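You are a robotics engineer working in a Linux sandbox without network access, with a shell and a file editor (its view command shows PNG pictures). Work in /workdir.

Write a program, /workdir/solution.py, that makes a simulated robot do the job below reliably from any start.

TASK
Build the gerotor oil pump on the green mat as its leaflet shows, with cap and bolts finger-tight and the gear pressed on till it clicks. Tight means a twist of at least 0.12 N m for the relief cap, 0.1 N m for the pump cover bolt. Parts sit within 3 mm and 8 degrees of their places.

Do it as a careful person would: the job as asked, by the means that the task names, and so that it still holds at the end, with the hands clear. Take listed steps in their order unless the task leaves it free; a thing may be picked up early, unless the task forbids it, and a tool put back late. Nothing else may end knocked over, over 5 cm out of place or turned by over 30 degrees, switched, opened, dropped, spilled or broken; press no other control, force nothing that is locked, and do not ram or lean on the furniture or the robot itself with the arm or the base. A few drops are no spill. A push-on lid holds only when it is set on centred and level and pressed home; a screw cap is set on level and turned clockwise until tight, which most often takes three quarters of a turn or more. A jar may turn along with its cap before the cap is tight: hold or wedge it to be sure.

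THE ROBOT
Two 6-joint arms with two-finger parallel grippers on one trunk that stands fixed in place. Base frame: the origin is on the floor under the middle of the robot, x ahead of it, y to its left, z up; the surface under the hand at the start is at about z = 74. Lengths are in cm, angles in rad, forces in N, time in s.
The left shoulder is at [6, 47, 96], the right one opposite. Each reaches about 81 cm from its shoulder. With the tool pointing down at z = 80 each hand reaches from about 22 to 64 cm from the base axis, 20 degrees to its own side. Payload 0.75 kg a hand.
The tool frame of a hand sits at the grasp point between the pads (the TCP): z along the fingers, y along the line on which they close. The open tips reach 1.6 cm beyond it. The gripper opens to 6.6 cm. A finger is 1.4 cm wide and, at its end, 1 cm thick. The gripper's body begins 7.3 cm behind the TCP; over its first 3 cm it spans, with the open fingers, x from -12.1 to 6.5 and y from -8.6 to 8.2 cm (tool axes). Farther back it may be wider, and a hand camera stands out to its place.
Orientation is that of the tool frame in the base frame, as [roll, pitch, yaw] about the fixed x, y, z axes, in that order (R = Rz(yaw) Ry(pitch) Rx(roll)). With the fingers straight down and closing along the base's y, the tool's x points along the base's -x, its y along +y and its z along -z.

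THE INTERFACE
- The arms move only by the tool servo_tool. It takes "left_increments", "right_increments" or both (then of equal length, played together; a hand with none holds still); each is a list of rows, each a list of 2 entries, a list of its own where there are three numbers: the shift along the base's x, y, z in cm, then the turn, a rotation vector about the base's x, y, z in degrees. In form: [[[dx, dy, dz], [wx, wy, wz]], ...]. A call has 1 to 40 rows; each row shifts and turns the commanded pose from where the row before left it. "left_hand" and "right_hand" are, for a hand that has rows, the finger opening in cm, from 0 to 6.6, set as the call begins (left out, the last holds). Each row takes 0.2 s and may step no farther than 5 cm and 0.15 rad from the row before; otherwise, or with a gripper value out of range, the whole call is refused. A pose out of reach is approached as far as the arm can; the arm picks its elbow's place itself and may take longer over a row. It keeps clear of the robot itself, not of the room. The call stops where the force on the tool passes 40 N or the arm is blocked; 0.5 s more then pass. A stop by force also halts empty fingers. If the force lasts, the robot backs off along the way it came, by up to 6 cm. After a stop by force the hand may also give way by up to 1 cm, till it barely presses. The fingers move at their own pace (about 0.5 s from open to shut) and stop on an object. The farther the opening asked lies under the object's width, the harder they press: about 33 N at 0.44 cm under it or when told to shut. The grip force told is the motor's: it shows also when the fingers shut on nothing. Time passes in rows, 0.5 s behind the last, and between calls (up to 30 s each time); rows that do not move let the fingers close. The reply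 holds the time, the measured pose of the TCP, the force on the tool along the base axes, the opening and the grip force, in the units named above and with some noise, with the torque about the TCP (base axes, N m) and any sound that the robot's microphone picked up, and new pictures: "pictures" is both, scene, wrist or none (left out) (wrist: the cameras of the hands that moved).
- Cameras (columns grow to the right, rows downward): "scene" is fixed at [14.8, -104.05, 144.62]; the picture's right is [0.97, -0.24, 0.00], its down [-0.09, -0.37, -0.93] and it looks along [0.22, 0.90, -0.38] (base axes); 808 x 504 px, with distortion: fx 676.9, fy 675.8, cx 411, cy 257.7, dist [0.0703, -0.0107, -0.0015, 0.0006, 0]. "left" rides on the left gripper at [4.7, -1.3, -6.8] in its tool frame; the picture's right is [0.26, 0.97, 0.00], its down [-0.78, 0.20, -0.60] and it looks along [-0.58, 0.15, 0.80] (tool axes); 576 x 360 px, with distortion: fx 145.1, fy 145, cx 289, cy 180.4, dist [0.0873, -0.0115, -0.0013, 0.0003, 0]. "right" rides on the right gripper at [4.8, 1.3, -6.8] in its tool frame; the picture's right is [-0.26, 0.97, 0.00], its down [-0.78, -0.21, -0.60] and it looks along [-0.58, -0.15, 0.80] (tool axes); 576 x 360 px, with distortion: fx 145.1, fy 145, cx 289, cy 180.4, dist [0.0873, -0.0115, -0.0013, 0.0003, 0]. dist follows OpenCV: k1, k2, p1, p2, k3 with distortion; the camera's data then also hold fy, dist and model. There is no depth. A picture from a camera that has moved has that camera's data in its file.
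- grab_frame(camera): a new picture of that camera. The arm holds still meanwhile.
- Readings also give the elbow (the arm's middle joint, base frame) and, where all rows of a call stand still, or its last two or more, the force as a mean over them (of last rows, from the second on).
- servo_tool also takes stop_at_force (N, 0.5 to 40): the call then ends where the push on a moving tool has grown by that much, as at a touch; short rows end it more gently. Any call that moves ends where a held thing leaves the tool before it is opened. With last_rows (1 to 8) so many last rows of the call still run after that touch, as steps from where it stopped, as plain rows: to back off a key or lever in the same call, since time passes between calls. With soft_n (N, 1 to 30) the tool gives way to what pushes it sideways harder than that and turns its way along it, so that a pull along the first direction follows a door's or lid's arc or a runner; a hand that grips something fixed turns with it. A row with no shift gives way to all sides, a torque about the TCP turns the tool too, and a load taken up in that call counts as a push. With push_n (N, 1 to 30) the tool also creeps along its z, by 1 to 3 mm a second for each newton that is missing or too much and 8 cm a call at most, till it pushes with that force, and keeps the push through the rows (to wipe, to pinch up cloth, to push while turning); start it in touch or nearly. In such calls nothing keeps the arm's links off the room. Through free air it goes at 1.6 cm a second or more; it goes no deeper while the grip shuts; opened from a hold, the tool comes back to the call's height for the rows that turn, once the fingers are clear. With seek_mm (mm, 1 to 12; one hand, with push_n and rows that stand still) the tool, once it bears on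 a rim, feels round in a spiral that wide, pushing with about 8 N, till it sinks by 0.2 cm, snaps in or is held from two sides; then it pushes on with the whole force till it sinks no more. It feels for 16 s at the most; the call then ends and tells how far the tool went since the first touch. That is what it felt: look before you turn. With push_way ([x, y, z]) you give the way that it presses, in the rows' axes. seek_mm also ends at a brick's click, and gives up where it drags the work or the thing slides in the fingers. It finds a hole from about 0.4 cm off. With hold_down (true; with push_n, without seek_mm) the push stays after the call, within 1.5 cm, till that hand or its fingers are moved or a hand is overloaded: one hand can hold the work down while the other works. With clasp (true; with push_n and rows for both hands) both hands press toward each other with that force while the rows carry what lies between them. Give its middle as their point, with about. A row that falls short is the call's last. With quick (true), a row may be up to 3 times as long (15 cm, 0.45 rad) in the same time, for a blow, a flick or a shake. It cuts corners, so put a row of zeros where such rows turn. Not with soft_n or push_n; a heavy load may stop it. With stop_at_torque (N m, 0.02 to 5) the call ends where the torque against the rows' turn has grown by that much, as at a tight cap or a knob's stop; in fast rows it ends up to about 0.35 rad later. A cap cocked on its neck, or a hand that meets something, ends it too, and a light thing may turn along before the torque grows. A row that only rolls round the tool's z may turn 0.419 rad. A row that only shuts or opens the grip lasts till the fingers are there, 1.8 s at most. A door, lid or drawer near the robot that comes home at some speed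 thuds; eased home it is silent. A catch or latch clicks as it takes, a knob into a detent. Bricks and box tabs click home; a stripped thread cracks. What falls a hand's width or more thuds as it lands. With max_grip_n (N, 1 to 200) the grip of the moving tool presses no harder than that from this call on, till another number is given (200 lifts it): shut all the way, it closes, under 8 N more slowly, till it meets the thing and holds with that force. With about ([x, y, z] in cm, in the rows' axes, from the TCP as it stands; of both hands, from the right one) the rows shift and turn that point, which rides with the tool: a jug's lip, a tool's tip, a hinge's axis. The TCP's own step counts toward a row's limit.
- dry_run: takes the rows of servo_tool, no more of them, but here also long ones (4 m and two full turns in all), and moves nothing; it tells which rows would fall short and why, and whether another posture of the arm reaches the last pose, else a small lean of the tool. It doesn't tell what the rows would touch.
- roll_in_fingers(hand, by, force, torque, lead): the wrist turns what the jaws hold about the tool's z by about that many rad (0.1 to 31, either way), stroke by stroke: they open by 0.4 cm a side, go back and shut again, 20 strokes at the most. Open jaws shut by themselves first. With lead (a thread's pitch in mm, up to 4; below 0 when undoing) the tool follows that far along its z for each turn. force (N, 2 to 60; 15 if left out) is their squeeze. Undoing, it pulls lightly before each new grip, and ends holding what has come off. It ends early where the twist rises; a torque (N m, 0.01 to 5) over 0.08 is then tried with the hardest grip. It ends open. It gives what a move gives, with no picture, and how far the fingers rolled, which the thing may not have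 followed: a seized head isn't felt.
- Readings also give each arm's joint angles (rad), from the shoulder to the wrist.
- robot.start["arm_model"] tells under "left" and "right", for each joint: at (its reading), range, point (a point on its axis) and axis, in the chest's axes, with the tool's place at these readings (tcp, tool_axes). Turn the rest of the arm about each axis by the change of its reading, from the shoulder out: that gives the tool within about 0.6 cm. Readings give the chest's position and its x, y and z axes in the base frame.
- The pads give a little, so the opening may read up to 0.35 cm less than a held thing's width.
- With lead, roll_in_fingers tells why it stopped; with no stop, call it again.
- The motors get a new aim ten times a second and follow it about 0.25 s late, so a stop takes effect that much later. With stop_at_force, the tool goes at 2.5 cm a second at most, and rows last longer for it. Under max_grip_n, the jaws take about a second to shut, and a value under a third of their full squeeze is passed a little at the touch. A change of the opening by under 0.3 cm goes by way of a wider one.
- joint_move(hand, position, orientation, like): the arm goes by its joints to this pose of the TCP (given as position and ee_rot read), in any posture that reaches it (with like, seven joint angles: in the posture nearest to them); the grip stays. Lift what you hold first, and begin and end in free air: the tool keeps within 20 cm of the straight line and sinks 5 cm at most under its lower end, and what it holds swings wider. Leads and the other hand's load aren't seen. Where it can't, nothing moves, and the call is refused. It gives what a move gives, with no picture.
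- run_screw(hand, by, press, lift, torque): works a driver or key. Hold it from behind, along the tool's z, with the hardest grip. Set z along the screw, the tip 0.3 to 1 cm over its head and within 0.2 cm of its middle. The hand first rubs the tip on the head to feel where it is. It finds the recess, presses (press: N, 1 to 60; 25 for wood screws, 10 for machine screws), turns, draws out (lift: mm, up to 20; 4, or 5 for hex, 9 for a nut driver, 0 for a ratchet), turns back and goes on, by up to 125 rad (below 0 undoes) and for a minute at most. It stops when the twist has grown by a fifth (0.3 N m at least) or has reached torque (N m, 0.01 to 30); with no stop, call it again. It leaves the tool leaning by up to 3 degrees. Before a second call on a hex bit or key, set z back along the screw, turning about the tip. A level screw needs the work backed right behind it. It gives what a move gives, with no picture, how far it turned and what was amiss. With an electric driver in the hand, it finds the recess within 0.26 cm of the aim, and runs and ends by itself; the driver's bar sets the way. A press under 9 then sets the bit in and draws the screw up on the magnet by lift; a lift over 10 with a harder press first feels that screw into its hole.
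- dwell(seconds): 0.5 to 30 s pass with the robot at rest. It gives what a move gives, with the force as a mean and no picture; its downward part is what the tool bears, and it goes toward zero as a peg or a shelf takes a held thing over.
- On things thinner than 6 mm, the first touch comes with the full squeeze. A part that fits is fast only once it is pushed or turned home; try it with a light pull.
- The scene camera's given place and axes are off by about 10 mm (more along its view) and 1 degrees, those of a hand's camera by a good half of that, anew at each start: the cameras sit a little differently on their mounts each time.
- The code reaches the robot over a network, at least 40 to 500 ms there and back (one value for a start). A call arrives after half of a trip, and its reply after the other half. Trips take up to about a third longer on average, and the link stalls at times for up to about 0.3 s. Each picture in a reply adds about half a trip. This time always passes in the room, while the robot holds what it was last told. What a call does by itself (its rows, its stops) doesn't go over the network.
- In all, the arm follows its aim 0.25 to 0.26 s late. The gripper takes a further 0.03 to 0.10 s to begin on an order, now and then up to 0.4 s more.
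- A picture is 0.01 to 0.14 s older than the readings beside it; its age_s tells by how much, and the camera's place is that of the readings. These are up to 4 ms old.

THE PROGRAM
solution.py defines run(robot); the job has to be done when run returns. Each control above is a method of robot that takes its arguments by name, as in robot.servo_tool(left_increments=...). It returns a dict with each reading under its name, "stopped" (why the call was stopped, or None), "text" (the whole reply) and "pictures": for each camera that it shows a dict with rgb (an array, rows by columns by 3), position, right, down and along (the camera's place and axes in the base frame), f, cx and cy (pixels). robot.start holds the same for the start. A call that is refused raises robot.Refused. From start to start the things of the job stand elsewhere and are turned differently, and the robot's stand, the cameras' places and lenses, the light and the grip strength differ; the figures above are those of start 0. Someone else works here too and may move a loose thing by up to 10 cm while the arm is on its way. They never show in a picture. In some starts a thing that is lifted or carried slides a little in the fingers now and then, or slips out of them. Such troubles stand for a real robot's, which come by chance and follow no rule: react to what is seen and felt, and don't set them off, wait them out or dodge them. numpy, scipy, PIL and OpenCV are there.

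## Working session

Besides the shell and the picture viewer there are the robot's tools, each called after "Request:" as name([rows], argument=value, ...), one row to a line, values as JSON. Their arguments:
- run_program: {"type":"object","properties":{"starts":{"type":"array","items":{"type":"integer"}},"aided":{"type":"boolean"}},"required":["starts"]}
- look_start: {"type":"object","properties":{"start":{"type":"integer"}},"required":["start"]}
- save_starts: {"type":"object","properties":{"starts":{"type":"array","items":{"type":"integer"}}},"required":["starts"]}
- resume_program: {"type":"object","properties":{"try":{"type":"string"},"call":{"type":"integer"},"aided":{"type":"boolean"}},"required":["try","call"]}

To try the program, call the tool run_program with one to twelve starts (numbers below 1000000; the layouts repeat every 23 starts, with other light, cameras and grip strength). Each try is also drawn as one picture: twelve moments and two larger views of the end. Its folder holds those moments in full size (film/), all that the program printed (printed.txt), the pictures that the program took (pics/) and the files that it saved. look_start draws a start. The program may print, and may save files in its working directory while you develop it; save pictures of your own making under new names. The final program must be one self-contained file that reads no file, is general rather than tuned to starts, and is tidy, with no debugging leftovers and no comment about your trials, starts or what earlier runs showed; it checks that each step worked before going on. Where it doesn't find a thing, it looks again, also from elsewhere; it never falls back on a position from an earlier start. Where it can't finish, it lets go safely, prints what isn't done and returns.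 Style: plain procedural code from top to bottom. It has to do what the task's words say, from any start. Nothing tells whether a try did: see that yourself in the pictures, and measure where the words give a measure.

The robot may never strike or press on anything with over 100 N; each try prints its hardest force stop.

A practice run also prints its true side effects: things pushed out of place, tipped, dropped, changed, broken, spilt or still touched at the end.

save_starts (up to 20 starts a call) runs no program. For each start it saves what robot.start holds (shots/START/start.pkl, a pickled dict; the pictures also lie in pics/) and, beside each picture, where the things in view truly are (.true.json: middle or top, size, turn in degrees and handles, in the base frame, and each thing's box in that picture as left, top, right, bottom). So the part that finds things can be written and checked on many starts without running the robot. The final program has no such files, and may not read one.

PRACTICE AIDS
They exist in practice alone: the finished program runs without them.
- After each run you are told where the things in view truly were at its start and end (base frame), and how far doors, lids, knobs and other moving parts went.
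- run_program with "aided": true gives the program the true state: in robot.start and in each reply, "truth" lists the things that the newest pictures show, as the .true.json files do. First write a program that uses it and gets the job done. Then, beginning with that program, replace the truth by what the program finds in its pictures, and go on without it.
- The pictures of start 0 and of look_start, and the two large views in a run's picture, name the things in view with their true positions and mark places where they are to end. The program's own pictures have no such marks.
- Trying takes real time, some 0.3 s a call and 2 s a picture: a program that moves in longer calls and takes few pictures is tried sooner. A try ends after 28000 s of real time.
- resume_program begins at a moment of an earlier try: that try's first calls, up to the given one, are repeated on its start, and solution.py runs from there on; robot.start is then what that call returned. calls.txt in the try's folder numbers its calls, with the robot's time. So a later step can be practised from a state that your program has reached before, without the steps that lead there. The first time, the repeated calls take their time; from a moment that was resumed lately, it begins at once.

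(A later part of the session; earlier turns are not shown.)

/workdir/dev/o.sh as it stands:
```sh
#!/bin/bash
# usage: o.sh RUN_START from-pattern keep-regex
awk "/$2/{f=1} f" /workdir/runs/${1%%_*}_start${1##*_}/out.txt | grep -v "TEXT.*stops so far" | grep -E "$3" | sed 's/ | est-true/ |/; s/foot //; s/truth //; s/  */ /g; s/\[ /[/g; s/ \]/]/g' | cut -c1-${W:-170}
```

Request:
run_program(starts=[288,212,300,324,349,376,400,425,451,477,501,526], aided=true)

```text
start 288: the program ran to its end; ended at 1432 s after 960 calls; force stops 0; side effects: none; picture: runs/024_start288/film.png
truly, at the start (base frame, cm): pump body middle [46.5, -16.1, 76.0], turned -79.0 degrees; outer rotor middle [41.7, -1.8, 74.7], turned -163.0 degrees; inner rotor with shaft middle [32.5, 0.1, 78.2], turned -65.0 degrees; pump cover middle [55.4, -0.1, 75.0], turned -22.0 degrees; brass relief plunger middle [63.7, -11.7, 74.8], turned -17.0 degrees; red relief spring middle [32.5, -19.5, 76.1], turned -90.0 degrees; pump cover bolt middle [32.5, -8.0, 75.8], turned -90.0 degrees; pump cover bolt middle [32.5, -13.5, 75.8], turned -90.0 degrees; relief cap middle [47.2, -26.4, 74.9], turned 2.0 degrees; drive gear middle [61.9, -20.1, 74.9], turned -52.0 degrees; fuel injector middle [37.8, -42.2, 78.3], turned -90.0 degrees; fuel injector middle [37.8, -47.2, 78.3], turned -90.0 degrees; injector grommet middle [31.0, -41.8, 74.7], turned -90.0 degrees; injector grommet middle [31.0, -46.8, 74.7], turned -90.0 degrees; fuel injector middle [37.8, -52.2, 78.3], turned -90.0 degrees; injector grommet middle [31.0, -51.8, 74.7], turned -90.0 degrees
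truly, at the end (base frame, cm): pump body middle [45.5, -16.9, 76.0], turned -95.0 degrees; inner rotor with shaft middle [44.5, -16.9, 77.6], turned -126.0 degrees; pump cover middle [44.6, -16.8, 77.8], turned -95.0 degrees; brass relief plunger middle [50.3, -17.4, 75.4], turned 1.0 degrees; pump cover bolt middle [44.9, -11.9, 77.3], turned -107.0 degrees; pump cover bolt middle [44.0, -21.7, 77.3], turned 114.0 degrees; relief cap middle [50.3, -17.4, 78.2], turned -99.0 degrees; drive gear middle [44.5, -16.9, 79.8], turned -19.0 degrees; fuel injector middle [37.8, -42.2, 78.3], turned -90.0 degrees; injector grommet middle [31.0, -41.8, 74.7], turned -90.0 degrees; fuel injector middle [37.8, -47.2, 78.3], turned -90.0 degrees; injector grommet middle [31.0, -46.8, 74.7], turned -90.0 degrees; fuel injector middle [37.8, -52.2, 78.3], turned -90.0 degrees; injector grommet middle [31.0, -51.8, 74.7], turned -90.0 degrees; fuel injector middle [37.8, -57.2, 78.3], turned -90.0 degrees; injector grommet middle [31.0, -56.8, 74.7], turned -90.0 degrees

start 212: the program ran to its end; ended at 4809 s after 3646 calls; force stops 0; side effects: none; picture: runs/024_start212/film.png
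truly, at the start (base frame, cm): pump body middle [46.7, -17.3, 76.0], turned 105.0 degrees; outer rotor middle [46.1, 12.1, 74.7], turned -124.0 degrees; inner rotor with shaft middle [37.5, 15.1, 78.2], turned -65.0 degrees; pump cover middle [58.0, 2.1, 75.0], turned -119.0 degrees; brass relief plunger middle [61.0, -14.5, 74.8], turned -8.0 degrees; red relief spring middle [37.5, -4.5, 76.1], turned -90.0 degrees; pump cover bolt middle [37.5, 7.0, 75.8], turned -90.0 degrees; pump cover bolt middle [37.5, 1.5, 75.8], turned -90.0 degrees; relief cap middle [48.1, -0.6, 74.9], turned 57.0 degrees; drive gear middle [32.8, -5.5, 74.9], turned -177.0 degrees; fuel injector middle [42.8, -27.2, 78.3], turned -90.0 degrees; injector grommet middle [36.0, -26.8, 74.7], turned -90.0 degrees; fuel injector middle [42.8, -32.2, 78.3], turned -90.0 degrees; injector grommet middle [36.0, -31.8, 74.7], turned -90.0 degrees; fuel injector middle [42.8, -37.2, 78.3], turned -90.0 degrees; injector grommet middle [36.0, -36.8, 74.7], turned -90.0 degrees
truly, at the end (base frame, cm): pump body middle [46.4, -7.1, 76.0], turned 30.0 degrees; outer rotor middle [60.9, 18.3, 74.7], turned -84.0 degrees; inner rotor with shaft middle [37.5, 15.1, 78.2], turned -65.0 degrees; pump cover middle [58.9, 6.9, 75.0], turned 89.0 degrees; brass relief plunger middle [61.0, -14.5, 74.8], turned -8.0 degrees; red relief spring middle [37.5, -4.5, 76.1], turned -90.0 degrees; pump cover bolt middle [37.5, 7.0, 75.8], turned -90.0 degrees; pump cover bolt middle [37.5, 1.5, 75.8], turned -90.0 degrees; relief cap middle [50.8, 5.2, 74.9], turned 91.0 degrees; drive gear middle [48.8, 14.5, 74.9], turned -80.0 degrees; injector grommet middle [36.0, -31.8, 74.7], turned -90.0 degrees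; injector grommet middle [36.0, -36.8, 74.7], turned -90.0 degrees; fuel injector middle [42.8, -32.2, 78.3], turned -90.0 degrees; fuel injector middle [42.8, -37.2, 78.3], turned -90.0 degrees; injector grommet middle [36.0, -26.8, 74.7], turned -90.0 degrees; fuel injector middle [42.8, -27.2, 78.3], turned -90.0 degrees

start 300: the program ran to its end; ended at 1688 s after 972 calls; force stops 2, the hardest at 44 N; side effects: none; picture: runs/024_start300/film.png
truly, at the start (base frame, cm): pump body middle [56.5, -13.0, 76.0], turned -64.0 degrees; outer rotor middle [49.4, 1.6, 74.7], turned 7.0 degrees; inner rotor with shaft middle [37.5, 5.1, 78.2], turned -65.0 degrees; pump cover middle [64.3, 3.8, 75.0], turned -67.0 degrees; brass relief plunger middle [31.9, 2.4, 74.8], turned 33.0 degrees; red relief spring middle [37.5, -14.4, 76.1], turned -90.0 degrees; pump cover bolt middle [37.5, -2.9, 75.8], turned -90.0 degrees; pump cover bolt middle [37.5, -8.4, 75.8], turned -90.0 degrees; relief cap middle [42.1, -17.9, 74.9], turned 178.0 degrees; drive gear middle [48.7, -29.7, 74.9], turned 124.0 degrees; fuel injector middle [42.8, -37.2, 78.3], turned -90.0 degrees; injector grommet middle [36.0, -36.7, 74.7], turned -90.0 degrees; fuel injector middle [42.8, -42.2, 78.3], turned -90.0 degrees; injector grommet middle [36.0, -41.7, 74.7], turned -90.0 degrees; fuel injector middle [42.8, -47.2, 78.3], turned -90.0 degrees; injector grommet middle [36.0, -46.7, 74.7], turned -90.0 degrees
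truly, at the end (base frame, cm): pump body middle [48.9, -20.9, 76.0], turned 105.0 degrees; outer rotor middle [49.9, -20.4, 76.1], turned -27.0 degrees; inner rotor with shaft middle [49.9, -20.6, 77.6], turned -148.0 degrees; pump cover middle [49.9, -20.6, 77.8], turned -75.0 degrees; pump cover bolt middle [51.1, -25.4, 77.3], turned 119.0 degrees; pump cover bolt middle [48.6, -15.9, 77.3], turned -77.0 degrees; relief cap middle [44.2, -22.1, 78.2], turned -14.0 degrees; drive gear middle [49.9, -20.6, 79.8], turned 106.0 degrees; injector grommet middle [36.0, -36.7, 74.7], turned -90.0 degrees; fuel injector middle [42.8, -37.2, 78.3], turned -90.0 degrees; injector grommet middle [36.0, -41.7, 74.7], turned -90.0 degrees; fuel injector middle [42.8, -42.2, 78.3], turned -90.0 degrees; injector grommet middle [36.0, -46.7, 74.7], turned -90.0 degrees; fuel injector middle [42.8, -47.2, 78.3], turned -90.0 degrees; injector grommet middle [36.0, -51.7, 74.7], turned -90.0 degrees; fuel injector middle [42.8, -52.2, 78.3], turned -90.0 degrees

start 324: the program ran to its end; ended at 2700 s after 1787 calls; force stops 0; side effects: none; picture: runs/024_start324/film.png
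truly, at the start (base frame, cm): pump body middle [42.2, -2.8, 76.0], turned 175.0 degrees; outer rotor middle [50.7, 9.5, 74.7], turned -153.0 degrees; inner rotor with shaft middle [32.5, 15.1, 78.2], turned -65.0 degrees; pump cover middle [62.2, 13.5, 75.0], turned 102.0 degrees; brass relief plunger middle [52.3, 0.2, 74.8], turned -43.0 degrees; red relief spring middle [32.5, -4.5, 76.1], turned -90.0 degrees; pump cover bolt middle [32.5, 7.0, 75.8], turned -90.0 degrees; pump cover bolt middle [32.5, 1.5, 75.8], turned -90.0 degrees; relief cap middle [27.3, -8.9, 74.9], turned 59.0 degrees; drive gear middle [55.3, -13.4, 74.9], turned 33.0 degrees; fuel injector middle [37.8, -27.2, 78.3], turned -90.0 degrees; injector grommet middle [31.0, -26.8, 74.7], turned -90.0 degrees; fuel injector middle [37.8, -32.2, 78.3], turned -90.0 degrees; injector grommet middle [31.0, -31.8, 74.7], turned -90.0 degrees; fuel injector middle [37.8, -37.2, 78.3], turned -90.0 degrees; injector grommet middle [31.0, -36.8, 74.7], turned -90.0 degrees
truly, at the end (base frame, cm): pump body middle [41.1, 16.6, 76.0], turned -172.0 degrees; inner rotor with shaft middle [40.9, 17.6, 77.6], turned -34.0 degrees; pump cover middle [40.9, 17.6, 77.8], turned 8.0 degrees; red relief spring middle [44.6, 5.3, 74.5], turned 179.0 degrees; pump cover bolt middle [45.8, 18.3, 77.3], turned -69.0 degrees; pump cover bolt middle [36.1, 17.0, 77.3], turned -172.0 degrees; relief cap middle [41.7, 11.9, 78.2], turned 86.0 degrees; drive gear middle [40.9, 17.6, 79.8], turned 75.0 degrees; fuel injector middle [37.8, -32.2, 78.3], turned -90.0 degrees; fuel injector middle [37.8, -37.2, 78.3], turned -90.0 degrees; fuel injector middle [37.8, -27.2, 78.3], turned -90.0 degrees; fuel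 injector middle [37.8, -42.2, 78.3], turned -90.0 degrees; injector grommet middle [31.0, -31.8, 74.7], turned -90.0 degrees; injector grommet middle [31.0, -36.8, 74.7], turned -90.0 degrees; injector grommet middle [31.0, -26.8, 74.7], turned -90.0 degrees; injector grommet middle [31.0, -41.8, 74.7], turned -90.0 degrees

start 349: the program ran to its end; ended at 1682 s after 983 calls; force stops 0; side effects: none; picture: runs/024_start349/film.png
truly, at the start (base frame, cm): pump body middle [51.5, -14.1, 76.0], turned 50.0 degrees; outer rotor middle [44.6, 2.9, 74.7], turned 19.0 degrees; inner rotor with shaft middle [37.5, 5.1, 78.2], turned -65.0 degrees; pump cover middle [56.0, 3.2, 75.0], turned 65.0 degrees; brass relief plunger middle [32.9, 0.4, 74.8], turned -18.0 degrees; red relief spring middle [37.5, -14.5, 76.1], turned -90.0 degrees; pump cover bolt middle [37.5, -3.0, 75.8], turned -90.0 degrees; pump cover bolt middle [37.5, -8.5, 75.8], turned -90.0 degrees; relief cap middle [64.0, -16.4, 74.9], turned -99.0 degrees; drive gear middle [55.3, -30.2, 74.9], turned 48.0 degrees; fuel injector middle [42.8, -37.2, 78.3], turned -90.0 degrees; injector grommet middle [36.0, -36.8, 74.7], turned -90.0 degrees; fuel injector middle [42.8, -42.2, 78.3], turned -90.0 degrees; injector grommet middle [36.0, -41.8, 74.7], turned -90.0 degrees; fuel injector middle [42.8, -47.2, 78.3], turned -90.0 degrees; injector grommet middle [36.0, -46.8, 74.7], turned -90.0 degrees
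truly, at the end (base frame, cm): pump body middle [44.1, -22.4, 76.0], turned 19.0 degrees; inner rotor with shaft middle [44.5, -23.3, 77.6], turned -113.0 degrees; pump cover middle [44.5, -23.3, 77.8], turned 19.0 degrees; pump cover bolt middle [39.8, -25.0, 77.3], turned -11.0 degrees; pump cover bolt middle [49.1, -21.7, 77.3], turned -123.0 degrees; relief cap middle [42.5, -17.9, 78.2], turned -70.0 degrees; drive gear middle [44.5, -23.3, 79.8], turned 157.0 degrees; injector grommet middle [36.0, -36.8, 74.7], turned -90.0 degrees; fuel injector middle [42.8, -37.2, 78.3], turned -90.0 degrees; injector grommet middle [36.0, -41.8, 74.7], turned -90.0 degrees; fuel injector middle [42.8, -42.2, 78.3], turned -90.0 degrees; injector grommet middle [36.0, -46.8, 74.7], turned -90.0 degrees; fuel injector middle [42.8, -47.2, 78.3], turned -90.0 degrees; injector grommet middle [36.0, -51.8, 74.7], turned -90.0 degrees; fuel injector middle [42.8, -52.2, 78.3], turned -90.0 degrees; rail spacer middle [36.0, -57.3, 76.0], turned -90.0 degrees

start 376: the program ran to its end; ended at 1451 s after 993 calls; force stops 0; side effects: none; picture: runs/024_start376/film.png
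truly, at the start (base frame, cm): pump body middle [52.1, 0.1, 76.0], turned 99.0 degrees; outer rotor middle [40.0, 15.0, 74.7], turned 13.0 degrees; inner rotor with shaft middle [32.5, 20.1, 78.2], turned -65.0 degrees; pump cover middle [59.8, 19.5, 75.0], turned -82.0 degrees; brass relief plunger middle [47.8, -14.3, 74.8], turned 112.0 degrees; red relief spring middle [32.5, 0.5, 76.1], turned -90.0 degrees; pump cover bolt middle [32.5, 12.0, 75.8], turned -90.0 degrees; pump cover bolt middle [32.5, 6.5, 75.8], turned -90.0 degrees; relief cap middle [46.7, 16.1, 74.9], turned 88.0 degrees; drive gear middle [40.1, 5.9, 74.9], turned -86.0 degrees; fuel injector middle [37.8, -22.2, 78.3], turned -90.0 degrees; fuel injector middle [37.8, -27.2, 78.3], turned -90.0 degrees; injector grommet middle [31.0, -21.8, 74.7], turned -90.0 degrees; injector grommet middle [31.0, -26.8, 74.7], turned -90.0 degrees; fuel injector middle [37.8, -32.2, 78.3], turned -90.0 degrees; injector grommet middle [31.0, -31.8, 74.7], turned -90.0 degrees
truly, at the end (base frame, cm): pump body middle [49.5, 16.4, 76.0], turned 82.0 degrees; outer rotor middle [50.5, 16.6, 76.1], turned -157.0 degrees; inner rotor with shaft middle [50.5, 16.3, 77.6], turned -126.0 degrees; pump cover middle [59.8, 19.5, 75.0], turned -82.0 degrees; pump cover bolt middle [32.5, 12.0, 75.8], turned -90.0 degrees; pump cover bolt middle [32.5, 6.5, 75.8], turned -90.0 degrees; relief cap middle [44.7, 17.0, 78.2], turned -68.0 degrees; drive gear middle [40.1, 5.9, 74.9], turned -86.0 degrees; fuel injector middle [37.8, -32.2, 78.3], turned -90.0 degrees; fuel injector middle [37.8, -37.2, 78.3], turned -90.0 degrees; fuel injector middle [37.8, -27.2, 78.3], turned -90.0 degrees; rail spacer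 middle [31.0, -42.3, 76.0], turned -90.0 degrees; injector grommet middle [31.0, -36.8, 74.7], turned -90.0 degrees; injector grommet middle [31.0, -31.8, 74.7], turned -90.0 degrees; brass pressure sensor middle [38.5, -42.6, 77.8], turned -90.0 degrees; injector grommet middle [31.0, -26.8, 74.7], turned -90.0 degrees

start 400: the program ran to its end; ended at 1723 s after 968 calls; force stops 0; side effects: none; picture: runs/024_start400/film.png
truly, at the start (base frame, cm): pump body middle [60.2, -24.0, 76.0], turned -155.0 degrees; outer rotor middle [62.8, -3.0, 74.7], turned -127.0 degrees; inner rotor with shaft middle [32.5, 0.1, 78.2], turned -65.0 degrees; pump cover middle [44.6, -19.4, 75.0], turned -88.0 degrees; brass relief plunger middle [38.4, -4.5, 74.8], turned -84.0 degrees; red relief spring middle [32.5, -19.5, 76.1], turned -90.0 degrees; pump cover bolt middle [32.5, -8.0, 75.8], turned -90.0 degrees; pump cover bolt middle [32.5, -13.5, 75.8], turned -90.0 degrees; relief cap middle [61.0, -10.6, 74.9], turned 24.0 degrees; drive gear middle [29.7, -31.8, 74.9], turned -16.0 degrees; fuel injector middle [37.8, -42.2, 78.3], turned -90.0 degrees; fuel injector middle [37.8, -47.2, 78.3], turned -90.0 degrees; injector grommet middle [31.0, -41.8, 74.7], turned -90.0 degrees; fuel injector middle [37.8, -52.2, 78.3], turned -90.0 degrees; injector grommet middle [31.0, -46.8, 74.7], turned -90.0 degrees; fuel injector middle [37.8, -57.2, 78.3], turned -90.0 degrees
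truly, at the end (base frame, cm): pump body middle [52.4, -28.9, 76.0], turned 76.0 degrees; outer rotor middle [53.4, -28.9, 76.1], turned -127.0 degrees; inner rotor with shaft middle [53.4, -29.2, 77.6], turned -87.0 degrees; pump cover middle [53.3, -29.2, 77.8], turned -104.0 degrees; pump cover bolt middle [52.2, -33.9, 77.3], turned 125.0 degrees; pump cover bolt middle [54.6, -24.4, 77.3], turned -143.0 degrees; relief cap middle [47.8, -27.8, 78.2], turned 107.0 degrees; drive gear middle [53.4, -29.2, 79.8], turned -18.0 degrees; fuel injector middle [37.8, -42.2, 78.3], turned -90.0 degrees; injector grommet middle [31.0, -41.8, 74.7], turned -90.0 degrees; fuel injector middle [37.8, -47.2, 78.3], turned -90.0 degrees; injector grommet middle [31.0, -46.8, 74.7], turned -90.0 degrees; fuel injector middle [37.8, -52.2, 78.3], turned -90.0 degrees; injector grommet middle [31.0, -51.8, 74.7], turned -90.0 degrees; fuel injector middle [37.8, -57.2, 78.3], turned -90.0 degrees; injector grommet middle [31.0, -56.8, 74.7], turned -90.0 degrees

start 425: the program ran to its end; ended at 1554 s after 923 calls; force stops 0; side effects: none; picture: runs/024_start425/film.png
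truly, at the start (base frame, cm): pump body middle [59.9, -9.9, 76.0], turned 95.0 degrees; outer rotor middle [46.8, -3.9, 74.7], turned 20.0 degrees; inner rotor with shaft middle [37.5, 5.1, 78.2], turned -65.0 degrees; pump cover middle [62.6, 5.6, 75.0], turned -72.0 degrees; brass relief plunger middle [34.8, -25.7, 74.8], turned -115.0 degrees; red relief spring middle [37.5, -14.5, 76.1], turned -90.0 degrees; pump cover bolt middle [37.5, -3.0, 75.8], turned -90.0 degrees; pump cover bolt middle [37.5, -8.5, 75.8], turned -90.0 degrees; relief cap middle [45.4, -18.4, 74.9], turned 153.0 degrees; drive gear middle [50.3, -24.7, 74.9], turned -101.0 degrees; fuel injector middle [42.8, -37.2, 78.3], turned -90.0 degrees; fuel injector middle [42.8, -42.2, 78.3], turned -90.0 degrees; fuel injector middle [42.8, -47.2, 78.3], turned -90.0 degrees; fuel injector middle [42.8, -52.2, 78.3], turned -90.0 degrees; injector grommet middle [36.0, -36.8, 74.7], turned -90.0 degrees; injector grommet middle [36.0, -41.8, 74.7], turned -90.0 degrees
truly, at the end (base frame, cm): pump body middle [47.9, -24.5, 76.0], turned -41.0 degrees; outer rotor middle [47.5, -25.5, 76.1], turned -19.0 degrees; inner rotor with shaft middle [47.2, -25.3, 77.6], turned -103.0 degrees; pump cover middle [47.2, -25.3, 77.8], turned -40.0 degrees; pump cover bolt middle [43.5, -22.1, 77.3], turned -79.0 degrees; pump cover bolt middle [50.9, -28.5, 77.3], turned 176.0 degrees; relief cap middle [51.0, -20.9, 78.2], turned 57.0 degrees; drive gear middle [47.2, -25.3, 79.8], turned -88.0 degrees; injector grommet middle [36.0, -36.8, 74.7], turned -90.0 degrees; fuel injector middle [42.8, -37.2, 78.3], turned -90.0 degrees; injector grommet middle [36.0, -41.8, 74.7], turned -90.0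 degrees; fuel injector middle [42.8, -42.2, 78.3], turned -90.0 degrees; injector grommet middle [36.0, -46.8, 74.7], turned -90.0 degrees; fuel injector middle [42.8, -47.2, 78.3], turned -90.0 degrees; injector grommet middle [36.0, -51.8, 74.7], turned -90.0 degrees; fuel injector middle [42.8, -52.2, 78.3], turned -90.0 degrees

start 451: the program ran to its end; ended at 1754 s after 1014 calls; force stops 0; side effects: none; picture: runs/024_start451/film.png
truly, at the start (base frame, cm): pump body middle [51.2, 8.3, 76.0], turned -63.0 degrees; outer rotor middle [36.7, 17.4, 74.7], turned 114.0 degrees; inner rotor with shaft middle [30.0, 8.9, 78.2], turned -20.0 degrees; pump cover middle [45.0, 24.0, 75.0], turned -40.0 degrees; brass relief plunger middle [61.4, 15.4, 74.8], turned 137.0 degrees; red relief spring middle [43.8, -4.9, 76.1], turned -45.0 degrees; pump cover bolt middle [35.7, 3.2, 75.8], turned -45.0 degrees; pump cover bolt middle [39.6, -0.7, 75.8], turned -45.0 degrees; relief cap middle [58.9, -8.1, 74.9], turned 150.0 degrees; drive gear middle [59.6, 24.0, 74.9], turned 178.0 degrees; oil pump leaflet middle [73.0, 30.2, 95.3], turned -44.0 degrees; injector grommet middle [58.5, -21.7, 74.7], turned -45.0 degrees; fuel injector middle [63.6, -17.3, 78.3], turned -45.0 degrees; injector grommet middle [62.0, -25.3, 74.7], turned -45.0 degrees; fuel injector middle [67.2, -20.9, 78.3], turned -45.0 degrees
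truly, at the end (base frame, cm): pump body middle [46.1, 11.4, 76.0], turned 28.0 degrees; inner rotor with shaft middle [46.5, 10.6, 77.6], turned -63.0 degrees; pump cover middle [46.6, 10.5, 77.8], turned 28.0 degrees; pump cover bolt middle [42.2, 8.2, 77.3], turned -97.0 degrees; pump cover bolt middle [50.9, 12.8, 77.3], turned -16.0 degrees; relief cap middle [43.8, 15.7, 78.2], turned -37.0 degrees; drive gear middle [46.5, 10.6, 79.8], turned 90.0 degrees

start 477: the program ran to its end; ended at 2452 s after 1263 calls; force stops 0; side effects: none; picture: runs/024_start477/film.png
truly, at the start (base frame, cm): pump body middle [65.6, -15.5, 76.0], turned 127.0 degrees; outer rotor middle [45.4, 7.7, 74.7], turned -49.0 degrees; inner rotor with shaft middle [37.5, 5.1, 78.2], turned -65.0 degrees; pump cover middle [58.3, -0.9, 75.0], turned -1.0 degrees; brass relief plunger middle [53.0, -8.8, 74.8], turned 136.0 degrees; red relief spring middle [37.5, -14.4, 76.1], turned -90.0 degrees; pump cover bolt middle [37.5, -2.9, 75.8], turned -90.0 degrees; pump cover bolt middle [37.5, -8.4, 75.8], turned -90.0 degrees; relief cap middle [42.6, -19.4, 74.9], turned -27.0 degrees; drive gear middle [47.7, -4.6, 74.9], turned -8.0 degrees; fuel injector middle [42.8, -37.2, 78.3], turned -90.0 degrees; injector grommet middle [36.0, -36.7, 74.7], turned -90.0 degrees; fuel injector middle [42.8, -42.2, 78.3], turned -90.0 degrees; injector grommet middle [36.0, -41.7, 74.7], turned -90.0 degrees; fuel injector middle [42.8, -47.2, 78.3], turned -90.0 degrees; injector grommet middle [36.0, -46.7, 74.7], turned -90.0 degrees
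truly, at the end (base frame, cm): pump body middle [50.9, -22.0, 76.0], turned 122.0 degrees; outer rotor middle [51.6, -21.2, 76.1], turned -50.0 degrees; inner rotor with shaft middle [51.7, -21.5, 77.6], turned -92.0 degrees; pump cover middle [58.3, -0.9, 75.0], turned -1.0 degrees; red relief spring middle [46.8, -24.6, 77.4], turned 122.0 degrees; pump cover bolt middle [37.5, -2.9, 75.8], turned -90.0 degrees; pump cover bolt middle [37.5, -8.4, 75.8], turned -90.0 degrees; relief cap middle [48.7, -21.6, 77.9], turned 8.0 degrees; drive gear middle [47.7, -4.6, 74.9], turned -8.0 degrees; fuel injector middle [42.8, -37.2, 78.3], turned -90.0 degrees; injector grommet middle [36.0, -36.7, 74.7], turned -90.0 degrees; fuel injector middle [42.8, -42.2, 78.3], turned -90.0 degrees; injector grommet middle [36.0, -41.7, 74.7], turned -90.0 degrees; fuel injector middle [42.8, -47.2, 78.3], turned -90.0 degrees; injector grommet middle [36.0, -46.7, 74.7], turned -90.0 degrees; fuel injector middle [42.8, -52.2, 78.3], turned -90.0 degrees

start 501: the program ran to its end; ended at 1719 s after 1035 calls; force stops 1, the hardest at 48 N; side effects: none; picture: runs/024_start501/film.png
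truly, at the start (base frame, cm): pump body middle [43.8, -1.2, 76.0], turned 174.0 degrees; outer rotor middle [43.2, 26.4, 74.7], turned -128.0 degrees; inner rotor with shaft middle [32.5, 20.1, 78.2], turned -65.0 degrees; pump cover middle [63.2, 13.5, 75.0], turned -100.0 degrees; brass relief plunger middle [39.2, 8.9, 74.8], turned 71.0 degrees; red relief spring middle [32.5, 0.6, 76.1], turned -90.0 degrees; pump cover bolt middle [32.5, 12.1, 75.8], turned -90.0 degrees; pump cover bolt middle [32.5, 6.6, 75.8], turned -90.0 degrees; relief cap middle [35.4, -14.5, 74.9], turned -122.0 degrees; drive gear middle [51.7, 18.1, 74.9], turned -92.0 degrees; fuel injector middle [37.8, -22.2, 78.3], turned -90.0 degrees; fuel injector middle [37.8, -27.2, 78.3], turned -90.0 degrees; injector grommet middle [31.0, -21.7, 74.7], turned -90.0 degrees; injector grommet middle [31.0, -26.7, 74.7], turned -90.0 degrees; fuel injector middle [37.8, -32.2, 78.3], turned -90.0 degrees; injector grommet middle [31.0, -31.7, 74.7], turned -90.0 degrees
truly, at the end (base frame, cm): pump body middle [42.6, 21.3, 76.0], turned -55.0 degrees; inner rotor with shaft middle [41.7, 20.7, 77.6], turned -30.0 degrees; pump cover middle [41.8, 20.7, 77.8], turned -55.0 degrees; pump cover bolt middle [38.9, 24.8, 77.3], turned 41.0 degrees; pump cover bolt middle [44.6, 16.8, 77.3], turned -81.0 degrees; relief cap middle [46.5, 24.1, 78.2], turned -37.0 degrees; drive gear middle [41.7, 20.7, 79.8], turned -97.0 degrees; fuel injector middle [37.8, -32.2, 78.3], turned -90.0 degrees; fuel injector middle [37.8, -37.2, 78.3], turned -90.0 degrees; fuel injector middle [37.8, -27.2, 78.3], turned -90.0 degrees; rail spacer middle [31.0, -42.2, 76.0], turned -90.0 degrees; injector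 grommet middle [31.0, -31.7, 74.7], turned -90.0 degrees; injector grommet middle [31.0, -36.7, 74.7], turned -90.0 degrees; injector grommet middle [31.0, -26.7, 74.7], turned -90.0 degrees; brass pressure sensor middle [38.5, -42.5, 77.8], turned -90.0 degrees; fuel injector middle [37.8, -22.2, 78.3], turned -90.0 degrees

start 526: the program ran to its end; ended at 2344 s after 1328 calls; force stops 0; side effects: op bolt1 on the floor; picture: runs/024_start526/film.png
truly, at the start (base frame, cm): pump body middle [54.3, -13.9, 76.0], turned 102.0 degrees; outer rotor middle [41.8, 10.9, 74.7], turned 22.0 degrees; inner rotor with shaft middle [32.5, 15.1, 78.2], turned -65.0 degrees; pump cover middle [63.2, 12.7, 75.0], turned 91.0 degrees; brass relief plunger middle [51.5, 5.3, 74.8], turned -56.0 degrees; red relief spring middle [32.5, -4.5, 76.1], turned -90.0 degrees; pump cover bolt middle [32.5, 7.0, 75.8], turned -90.0 degrees; pump cover bolt middle [32.5, 1.5, 75.8], turned -90.0 degrees; relief cap middle [51.1, 11.8, 74.9], turned 122.0 degrees; drive gear middle [26.8, 4.2, 74.9], turned -109.0 degrees; fuel injector middle [37.8, -27.2, 78.3], turned -90.0 degrees; fuel injector middle [37.8, -32.2, 78.3], turned -90.0 degrees; injector grommet middle [31.0, -26.8, 74.7], turned -90.0 degrees; injector grommet middle [31.0, -31.8, 74.7], turned -90.0 degrees; fuel injector middle [37.8, -37.2, 78.3], turned -90.0 degrees; injector grommet middle [31.0, -36.8, 74.7], turned -90.0 degrees
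truly, at the end (base frame, cm): pump body middle [42.4, 13.8, 76.0], turned 109.0 degrees; inner rotor with shaft middle [43.4, 14.2, 77.6], turned -83.0 degrees; pump cover middle [43.4, 14.2, 77.8], turned 109.0 degrees; pump cover bolt middle [44.9, 9.6, 77.3], turned -96.0 degrees; relief cap middle [37.8, 12.3, 78.2], turned 6.0 degrees; drive gear middle [26.8, 4.2, 74.9], turned -109.0 degrees; fuel injector middle [37.8, -32.2, 78.3], turned -90.0 degrees; fuel injector middle [37.8, -37.2, 78.3], turned -90.0 degrees; fuel injector middle [37.8, -27.2, 78.3], turned -90.0 degrees; fuel injector middle [37.8, -42.2, 78.3], turned -90.0 degrees; injector grommet middle [31.0, -31.8, 74.7], turned -90.0 degrees; injector grommet middle [31.0, -36.8, 74.7], turned -90.0 degrees; injector grommet middle [31.0, -26.8, 74.7], turned -90.0 degrees; injector grommet middle [31.0, -41.8, 74.7], turned -90.0 degrees; rail spacer middle [31.0, -47.3, 76.0], turned -90.0 degrees; brass pressure sensor middle [38.5, -47.6, 77.8], turned -90.0 degrees
```

```bash
cd /workdir; for s in 288 300 324 349 376 400 425 451 477 501 526; do echo "== $s $(tail -1 runs/024_start$s/out.txt)"; grep -E -A1 "Trouble|STOP.*force|Not done|not seen in hand|Traceback" runs/024_start$s/out.txt | grep -E "Trouble|STOP|Not done|not seen|    at|lost|Trace" | cut -c1-110 | sed 's/Trouble: //; s/^ *//' | awk '!c[substr($0,1,30)]++ || /@/' | head -14 | tr '\n' ';'; echo; done
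```

```text
== 288 calls 960 pics 168 real 2975 cpu 63 sim 1432.1
the outer rotor did not go in @120;at insert < fit;
== 300 calls 972 pics 158 real 3262 cpu 62 sim 1687.6
STOP 742 stopped in row 5 (right hand): the force on the tool passed its limit at 42 N (the readings are fr;STOP 754 stopped in row 6 (right hand): the force on the tool passed its limit at 44 N (the readings are fr;
== 324 calls 1787 pics 349 real 4946 cpu 134 sim 2699.6
not seen in hand body;the cap did not go in @336;at insert < fit;the cap did not go in @437;the cap did not go in @534;the cap did not go in @658;the cap did not go in @755;the cap did not go in @846;the cap did not go in @947;the cap did not go in @1048;
== 349 calls 983 pics 161 real 3401 cpu 62 sim 1682.0

== 376 calls 993 pics 203 real 2425 cpu 78 sim 1451.2
not seen in hand body;the plunger did not go in @294;at insert < fit;the cap is stuck above its seat @558;at screw_in < fit;the cap is stuck above its seat @604;the cap was not found @691;at inspect;the cap is stuck above its seat @735;the cap is stuck above its seat @785;the cap is stuck above its seat @832;the cap is stuck above its seat @879;the cap is stuck above its seat @935;the cap is stuck above its seat @987;
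== 400 calls 968 pics 172 real 3386 cpu 65 sim 1723.0
the fingers met something on their way to the body @44;at pick < shift < place_body;the outer rotor slipped out of the fingers @189;lost at [ 52.08 -12.39  76.17] body [ 54.06 -29.68] t 323.3;
== 425 calls 923 pics 149 real 3247 cpu 60 sim 1554.2

== 451 calls 1014 pics 179 real 3420 cpu 74 sim 1753.5
the fingers did not get the plunger @196;at pick < fetch < fit;the fingers did not get the spring @289;
== 477 calls 1263 pics 350 real 3419 cpu 169 sim 2451.9
the fingers met something on their way to the body @47;at pick < shift < place_body;the fingers met something on their way to the body @74;the fingers met something on their way to the body @98;the fingers met something on their way to the body @125;not seen in hand body;the cap is not seen in its seat @417;at fit;the cap was not found @506;at inspect;the cap was not found @598;the cap was not found @711;the cap was not found @826;the cap was not found @930;
== 501 calls 1035 pics 195 real 3418 cpu 72 sim 1719.1
the bolt 1 did not go in @555;at insert < fit;the bolt 1 did not go in @620;the bolt 1 did not go in @675;STOP 956 stopped in row 5 (left hand): the force on the tool passed its limit at 48 N (the readings are fro;
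== 526 calls 1328 pics 283 real 3717 cpu 111 sim 2344.1
the outer rotor did not go in @206;at insert < fit;the outer rotor did not go in @311;not seen in hand outer rotor;the outer rotor did not go in @413;the bolt 2 is not seen in its seat @1009;at fit;the bolt 2 was not found @1071;at inspect;the bolt 2 was not found @1108;the bolt 2 was not found @1144;the bolt 2 was not found @1180;the bolt 2 was not found @1215;the bolt 2 was not found @1251;
```

```bash
cd /workdir; W=190 dev/o.sh 024_324 "^# fit spring" "." | head -42
```

```text
# fit spring @237
# pick left spring [0.2 0.1 3.]t0 @237
 pic 58 call 240 left bolt 2:0.68/61/1 rack:0.78/186/1 cap:0.75/98/0 spring:0.76/27/0 cover:0.68/94/0 body:0.52/32/0
 pic 59 call 242 left bolt 2:0.66/67/0 rack:0.80/193/1 cap:0.75/98/0 spring:0.78/31/0 cover:0.70/50/0 body:0.59/6/0
 lowered -0.05 miss [0.03 0.01] p 0.0
 pic 60 call 250 left bolt 2:0.63/69/0 rack:0.78/197/1 cap:0.73/74/0 spring:0.81/35/0 cover:0.59/8/1
 pic 61 call 252 left bolt 2:0.63/72/1 rack:0.77/161/0 cap:0.71/90/1 spring:0.61/16/0 cover:0.50/9/1
 pic 62 call 256 left 
 in hand spring [-0.08 0.03 3.33] axis [-0.02 -0. -1.] w 0.99
 spring [32.4, -4.6, 79.5] yaw -91.0 tilt 1 [78.3, 80.7] | [0.68 -0.36 -0.41] yaw 1.0 lean 1.6 
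 in hand spring [-0.08 0.03 3.33] axis [-0.02 -0. -1.] w 0.99
 spring [32.4, -4.6, 79.5] yaw -91.0 tilt 1 [78.3, 80.7] | [0.68 -0.36 -0.41] yaw 1.0 lean 1.6 
# insert spring @256
 pic 63 call 259 left 
 in hand spring [-0.11 0.04 3.39] axis [-0.02 -0. -1.] w 0.99
 spring [43.8, 10.8, 81.9] yaw -84.0 tilt 2 [80.6, 83.1] | [0.72 -0.32 -0.48] yaw 1.5 lean 0.4 
 pic 64 call 265 left body:0.71/551/0 inner rotor:0.57/142/0 outer rotor:0.64/192/0 bolt 2:0.66/79/1 rack:0.62/236/1 cover:0.85/91/0 bolt 1:0.52/27/0 plunger:0.24/7/0 spring:0.69/26/0
 lowered 0.46 miss [-0.07 0.28] p 5.1
 spring [43.6, 10.6, 79.3] yaw -86.0 tilt 5 [78.0, 80.5] | [0.85 -0.41 -0.64] yaw 3.3 lean 0.1 
 body [44.1, 15.3, 76.0] yaw 177.0 tilt 0 [74.0, 78.1] | [0.51 0.03 0.06] yaw 0.3 lean 0.1 
# check_home spring @273
 pic 65 call 274 left body:0.75/482/0 spring:0.63/29/1 spring:0.63/29/1
 seated True [0. 5.83 2.2] lean 0 yaw 100
 spring [44.3, 10.2, 78.7] yaw -99.0 tilt 52 [77.3, 80.0] | [0.11 0.27 -1.3] yaw 16.5 lean 0.1 
 body [44.1, 15.3, 76.0] yaw 177.0 tilt 0 [74.0, 78.1] | [0.53 0.02 0.06] yaw 0.4 lean 0.1 
# fit cap @274
# inspect cap @274
 pic 66 call 277 left rack:0.84/86/2
 spot cap 0.73[27.8 -9.3 74.]t0
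 cap [27.3, -8.9, 74.9] yaw 59.0 tilt 0 [74.0, 75.9] | [0.5 -0.33 0.05] yaw -62.1 lean 0.0 
# pick left cap [0. -0. 2.7]t7 @277
 pic 67 call 280 left cap:0.75/112/2 bolt 2:0.67/60/0 body:0.57/139/0 rack:0.62/198/1 gear:0.73/18/0 bolt 1:0.30/19/0 spring:0.54/25/0
 pic 68 call 282 left cap:0.72/118/0 bolt 2:0.57/73/0 rack:0.61/166/0 body:0.48/83/1 gear:0.67/25/0 spring:0.21/9/0
 lowered -0.20 miss [0.11 -0.18] p -0.0
 pic 69 call 288 left cap:0.65/121/1 bolt 2:0.53/81/0 gear:0.69/29/0 rack:0.52/142/0 body:0.37/52/1 cover:0.02/75/0
 pic 70 call 290 left bolt 2:0.51/81/0 cap:0.72/74/0 rack:0.53/147/0 cover:0.02/130/0 body:0.56/69/0
 pic 71 call 293 left 
 in hand cap [-0.05 -0. 2.34] axis [-0.12 -0. -0.99] w 2.15
 cap [27.4, -8.7, 78.5] yaw 58.0 tilt 0 [77.5, 79.5] | [0.58 -0.38 -0.01] yaw -59.6 lean 0.4 
 in hand cap [-0.05 -0. 2.34] axis [-0.12 -0. -0.99] w 2.15
 cap [27.4, -8.7, 78.5] yaw 58.0 tilt 0 [77.5, 79.5] | [0.58 -0.38 -0.01] yaw -59.6 lean 0.4 
# insert cap @293
```

```bash
cd /workdir; W=150 dev/o.sh 024_324 "^# insert cap" "." | head -24; W=150 dev/o.sh 024_324 "^# insert cap" "lowered" | head -60 | awk '{printf "%s/%s ", $2,$NF}'; echo; for s in 288 300 349 376 400 425 451 477 501 526; do echo -n "$s: "; for p in plunger spring cap; do W=150 dev/o.sh 024_$s "^# insert $p" "lowered" | head -1 | sed 's/lowered//; s/miss//' | tr '\n' '|'; W=150 dev/o.sh 024_$s "^# insert $p" "^   truth ($p|body)" | sed -n 2,3p | sed 's/.*| \[\([^]]*\)\].*/\1/' | tr '\n' ' ' | awk '{printf " err %.2f %.2f %.2f ||",$1-$4,$2-$5,$3-$6}'; done; echo; done
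```

```text
# insert cap @293
 pic 72 call 296 left 
 in hand cap [-0.06 -0. 2.35] axis [-0.13 -0. -0.99] w 2.15
 cap [43.8, 10.6, 81.9] yaw 28.0 tilt 0 [81.0, 82.9] | [0.6 -0.19 -0.04] yaw -59.3 lean 0.3 
 pic 73 call 299 left body:0.64/462/0 inner rotor:0.53/165/0 outer rotor:0.70/143/0 gear:0.67/47/0 cap:0.70/74/0 bolt 1:0.60/83/0 cover:0.79/179/0 bol
 lowered 1.29 miss [-0.21 0.21] p 5.5
 pic 74 call 303 left 
 in hand cap [-0.06 0.01 2.37] axis [-0.13 -0.01 -0.99] w 2.15
 cap [43.9, 10.6, 80.8] yaw 26.0 tilt 0 [79.9, 81.8] | [0.58 -0.19 -0.09] yaw -58.8 lean 0.3 
 pic 75 call 306 left body:0.65/466/0 inner rotor:0.55/160/0 outer rotor:0.71/143/0 gear:0.68/46/0 cover:0.79/187/0 cap:0.75/74/0 bolt 1:0.60/81/0 bol
 lowered 1.30 miss [-0.16 0.17] p 5.5
 pic 76 call 311 left 
 in hand cap [-0.06 0.01 2.38] axis [-0.13 -0.01 -0.99] w 2.15
 cap [44.0, 10.6, 80.9] yaw 26.0 tilt 1 [80.0, 81.9] | [0.59 -0.21 -0.06] yaw -58.5 lean 0.2 
 pic 77 call 314 left body:0.66/457/0 inner rotor:0.54/160/0 outer rotor:0.73/135/0 gear:0.68/45/0 cover:0.79/192/0 bolt 1:0.62/81/1 cap:0.76/74/0 bol
 lowered 1.20 miss [-0.33 0.24] p 5.0
 pic 78 call 319 left 
 in hand cap [-0.06 0.02 2.37] axis [-0.13 -0.02 -0.99] w 2.15
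 cap [43.8, 10.5, 80.6] yaw 26.0 tilt 0 [79.6, 81.5] | [0.63 -0.14 -0.16] yaw -58.2 lean 0.4 
 pic 79 call 322 left body:0.65/472/0 inner rotor:0.54/152/0 outer rotor:0.72/154/0 gear:0.69/46/0 cover:0.79/188/0 bolt 1:0.65/81/1 cap:0.72/74/0 bol
 lowered 1.29 miss [-0.32 0.09] p 6.3
 pic 80 call 327 left 
 in hand cap [-0.06 0.03 2.38] axis [-0.13 -0.02 -0.99] w 2.15
 cap [43.5, 10.7, 80.7] yaw 26.0 tilt 1 [79.7, 81.6] | [0.59 -0.23 -0.13] yaw -59.0 lean 0.5 
1.29/5.5 1.30/5.5 1.20/5.0 1.29/6.3 1.19/5.4 0.23/4.8 -0.15/0.0 1.24/5.1 1.27/5.7 1.19/6.0 1.26/5.1 0.97/4.2 0.19/4.4 -0.11/-0.0 1.28/5.7 1.32/5.1 1.33/6.6 1.33/6.2 1.30/5.6 0.24/5.0 -0.28/0.7 1.08/6.6 1.30/4.3 1.15/5.6 1.16/5.6 1.15/4.4 0.22/4.9 0.06/0.0 1.28/6.3 1.31/5.7 1.24/4.7 1.32/5.8 1.28/6.3 0.23/5.2 -0.20/0.3 1.29/6.4 1.21/5.3 1.15/4.5 1.33/6.7 1.35/7.1 0.30/5.0 -0.00/0.0 1.28/6.5 1.23/4.9 1.08/4.6 1.24/6.3 1.18/5.7 0.23/4.8 -0.24/0.0 1.24/5.1 1.15/4.2 1.23/4.7 1.22/5.7 1.21/5.6 0.34/4.5 -0.04/0.0 1.21/5.5 1.07/5.1 0.97/5.1 1.19/7.4 
288:   0.12  [-0.05 -0.01] p 4.1| err 0.03 0.01 -0.02 ||  -0.13  [0.02 -0.02] p 1.2| err 0.06 -0.09 -0.08 ||  0.00  [-0.01 0.04] p 1.0| err 0.08 -0.03 -0.05 ||
300:   -0.09  [-0.03 -0.03] p 2.3| err -0.10 0.06 -0.14 ||  0.88  [-0.12 -0.08] p 5.2| err 0.07 0.02 -0.03 ||  0.32  [-0.12 -0.04] p 4.0| err -0.12 0.07 -0.03 ||
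349:   0.04  [-0.09 -0.02] p 0.1| err -0.05 0.18 -0.22 ||  -0.02  [0.07 0.05] p 0.0| err -0.09 0.12 -0.18 ||  0.04  [-0.06 -0.01] p 0.7| err -0.08 0.06 -0.02 ||
376:   0.37  [-0.04 0.06] p 4.0| err 0.01 0.06 -0.06 ||  0.06  [-0.03 0.04] p 1.1| err -0.06 -0.10 0.00 ||  0.03  [0.04 -0.03] p 0.0| err 0.01 -0.03 -0.12 ||
400:   0.36  [-0.08 -0.06] p 4.3| err 0.04 -0.02 0.01 ||  0.94  [-0.13 -0.1] p 6.3| err 0.03 -0.09 0.02 ||  0.09  [-0.01 -0.03] p 0.8| err -0.05 0.09 0.05 ||
425:   0.08  [0.01 -0.04] p 0.0| err 0.13 0.10 -0.16 ||  0.11  [-0.09 -0.06] p 0.0| err 0.12 0.12 -0.14 ||  0.02  [-0.04 -0.03] p 0.0| err 0.08 0.09 -0.04 ||
451:   0.59  [-0.11 0.17] p 4.1| err 0.12 0.03 0.07 ||  -0.13  [-0.01 0.02] p 0.0| err -0.09 0.14 -0.19 ||  0.08  [0. -0.01] p 0.0| err -0.12 0.06 0.01 ||
477:   0.07  [-0.01 -0.04] p 1.1| err 0.03 0.00 -0.07 ||  0.08  [0.02 0.08] p 0.0| err 0.02 -0.14 0.14 ||  0.26  [-0.18 -0.15] p 4.0| err 0.01 -0.11 -0.09 ||
501:   -0.22  [0.01 0.01] p -0.0| err 0.08 0.07 -0.07 ||  0.11  [0.07 -0.03] p 0.0| err 0.05 0.07 -0.04 ||  0.11  [0.02 -0.03] p 0.0| err 0.09 0.07 0.05 ||
526:   0.09  [-0.07 0.04] p 0.0| err 0.02 -0.09 -0.07 ||  -0.07  [0. 0.] p -0.0| err -0.17 -0.04 -0.03 ||  -0.01  [0.02 0.05] p 0.4| err -0.08 0.01 -0.07 ||
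```

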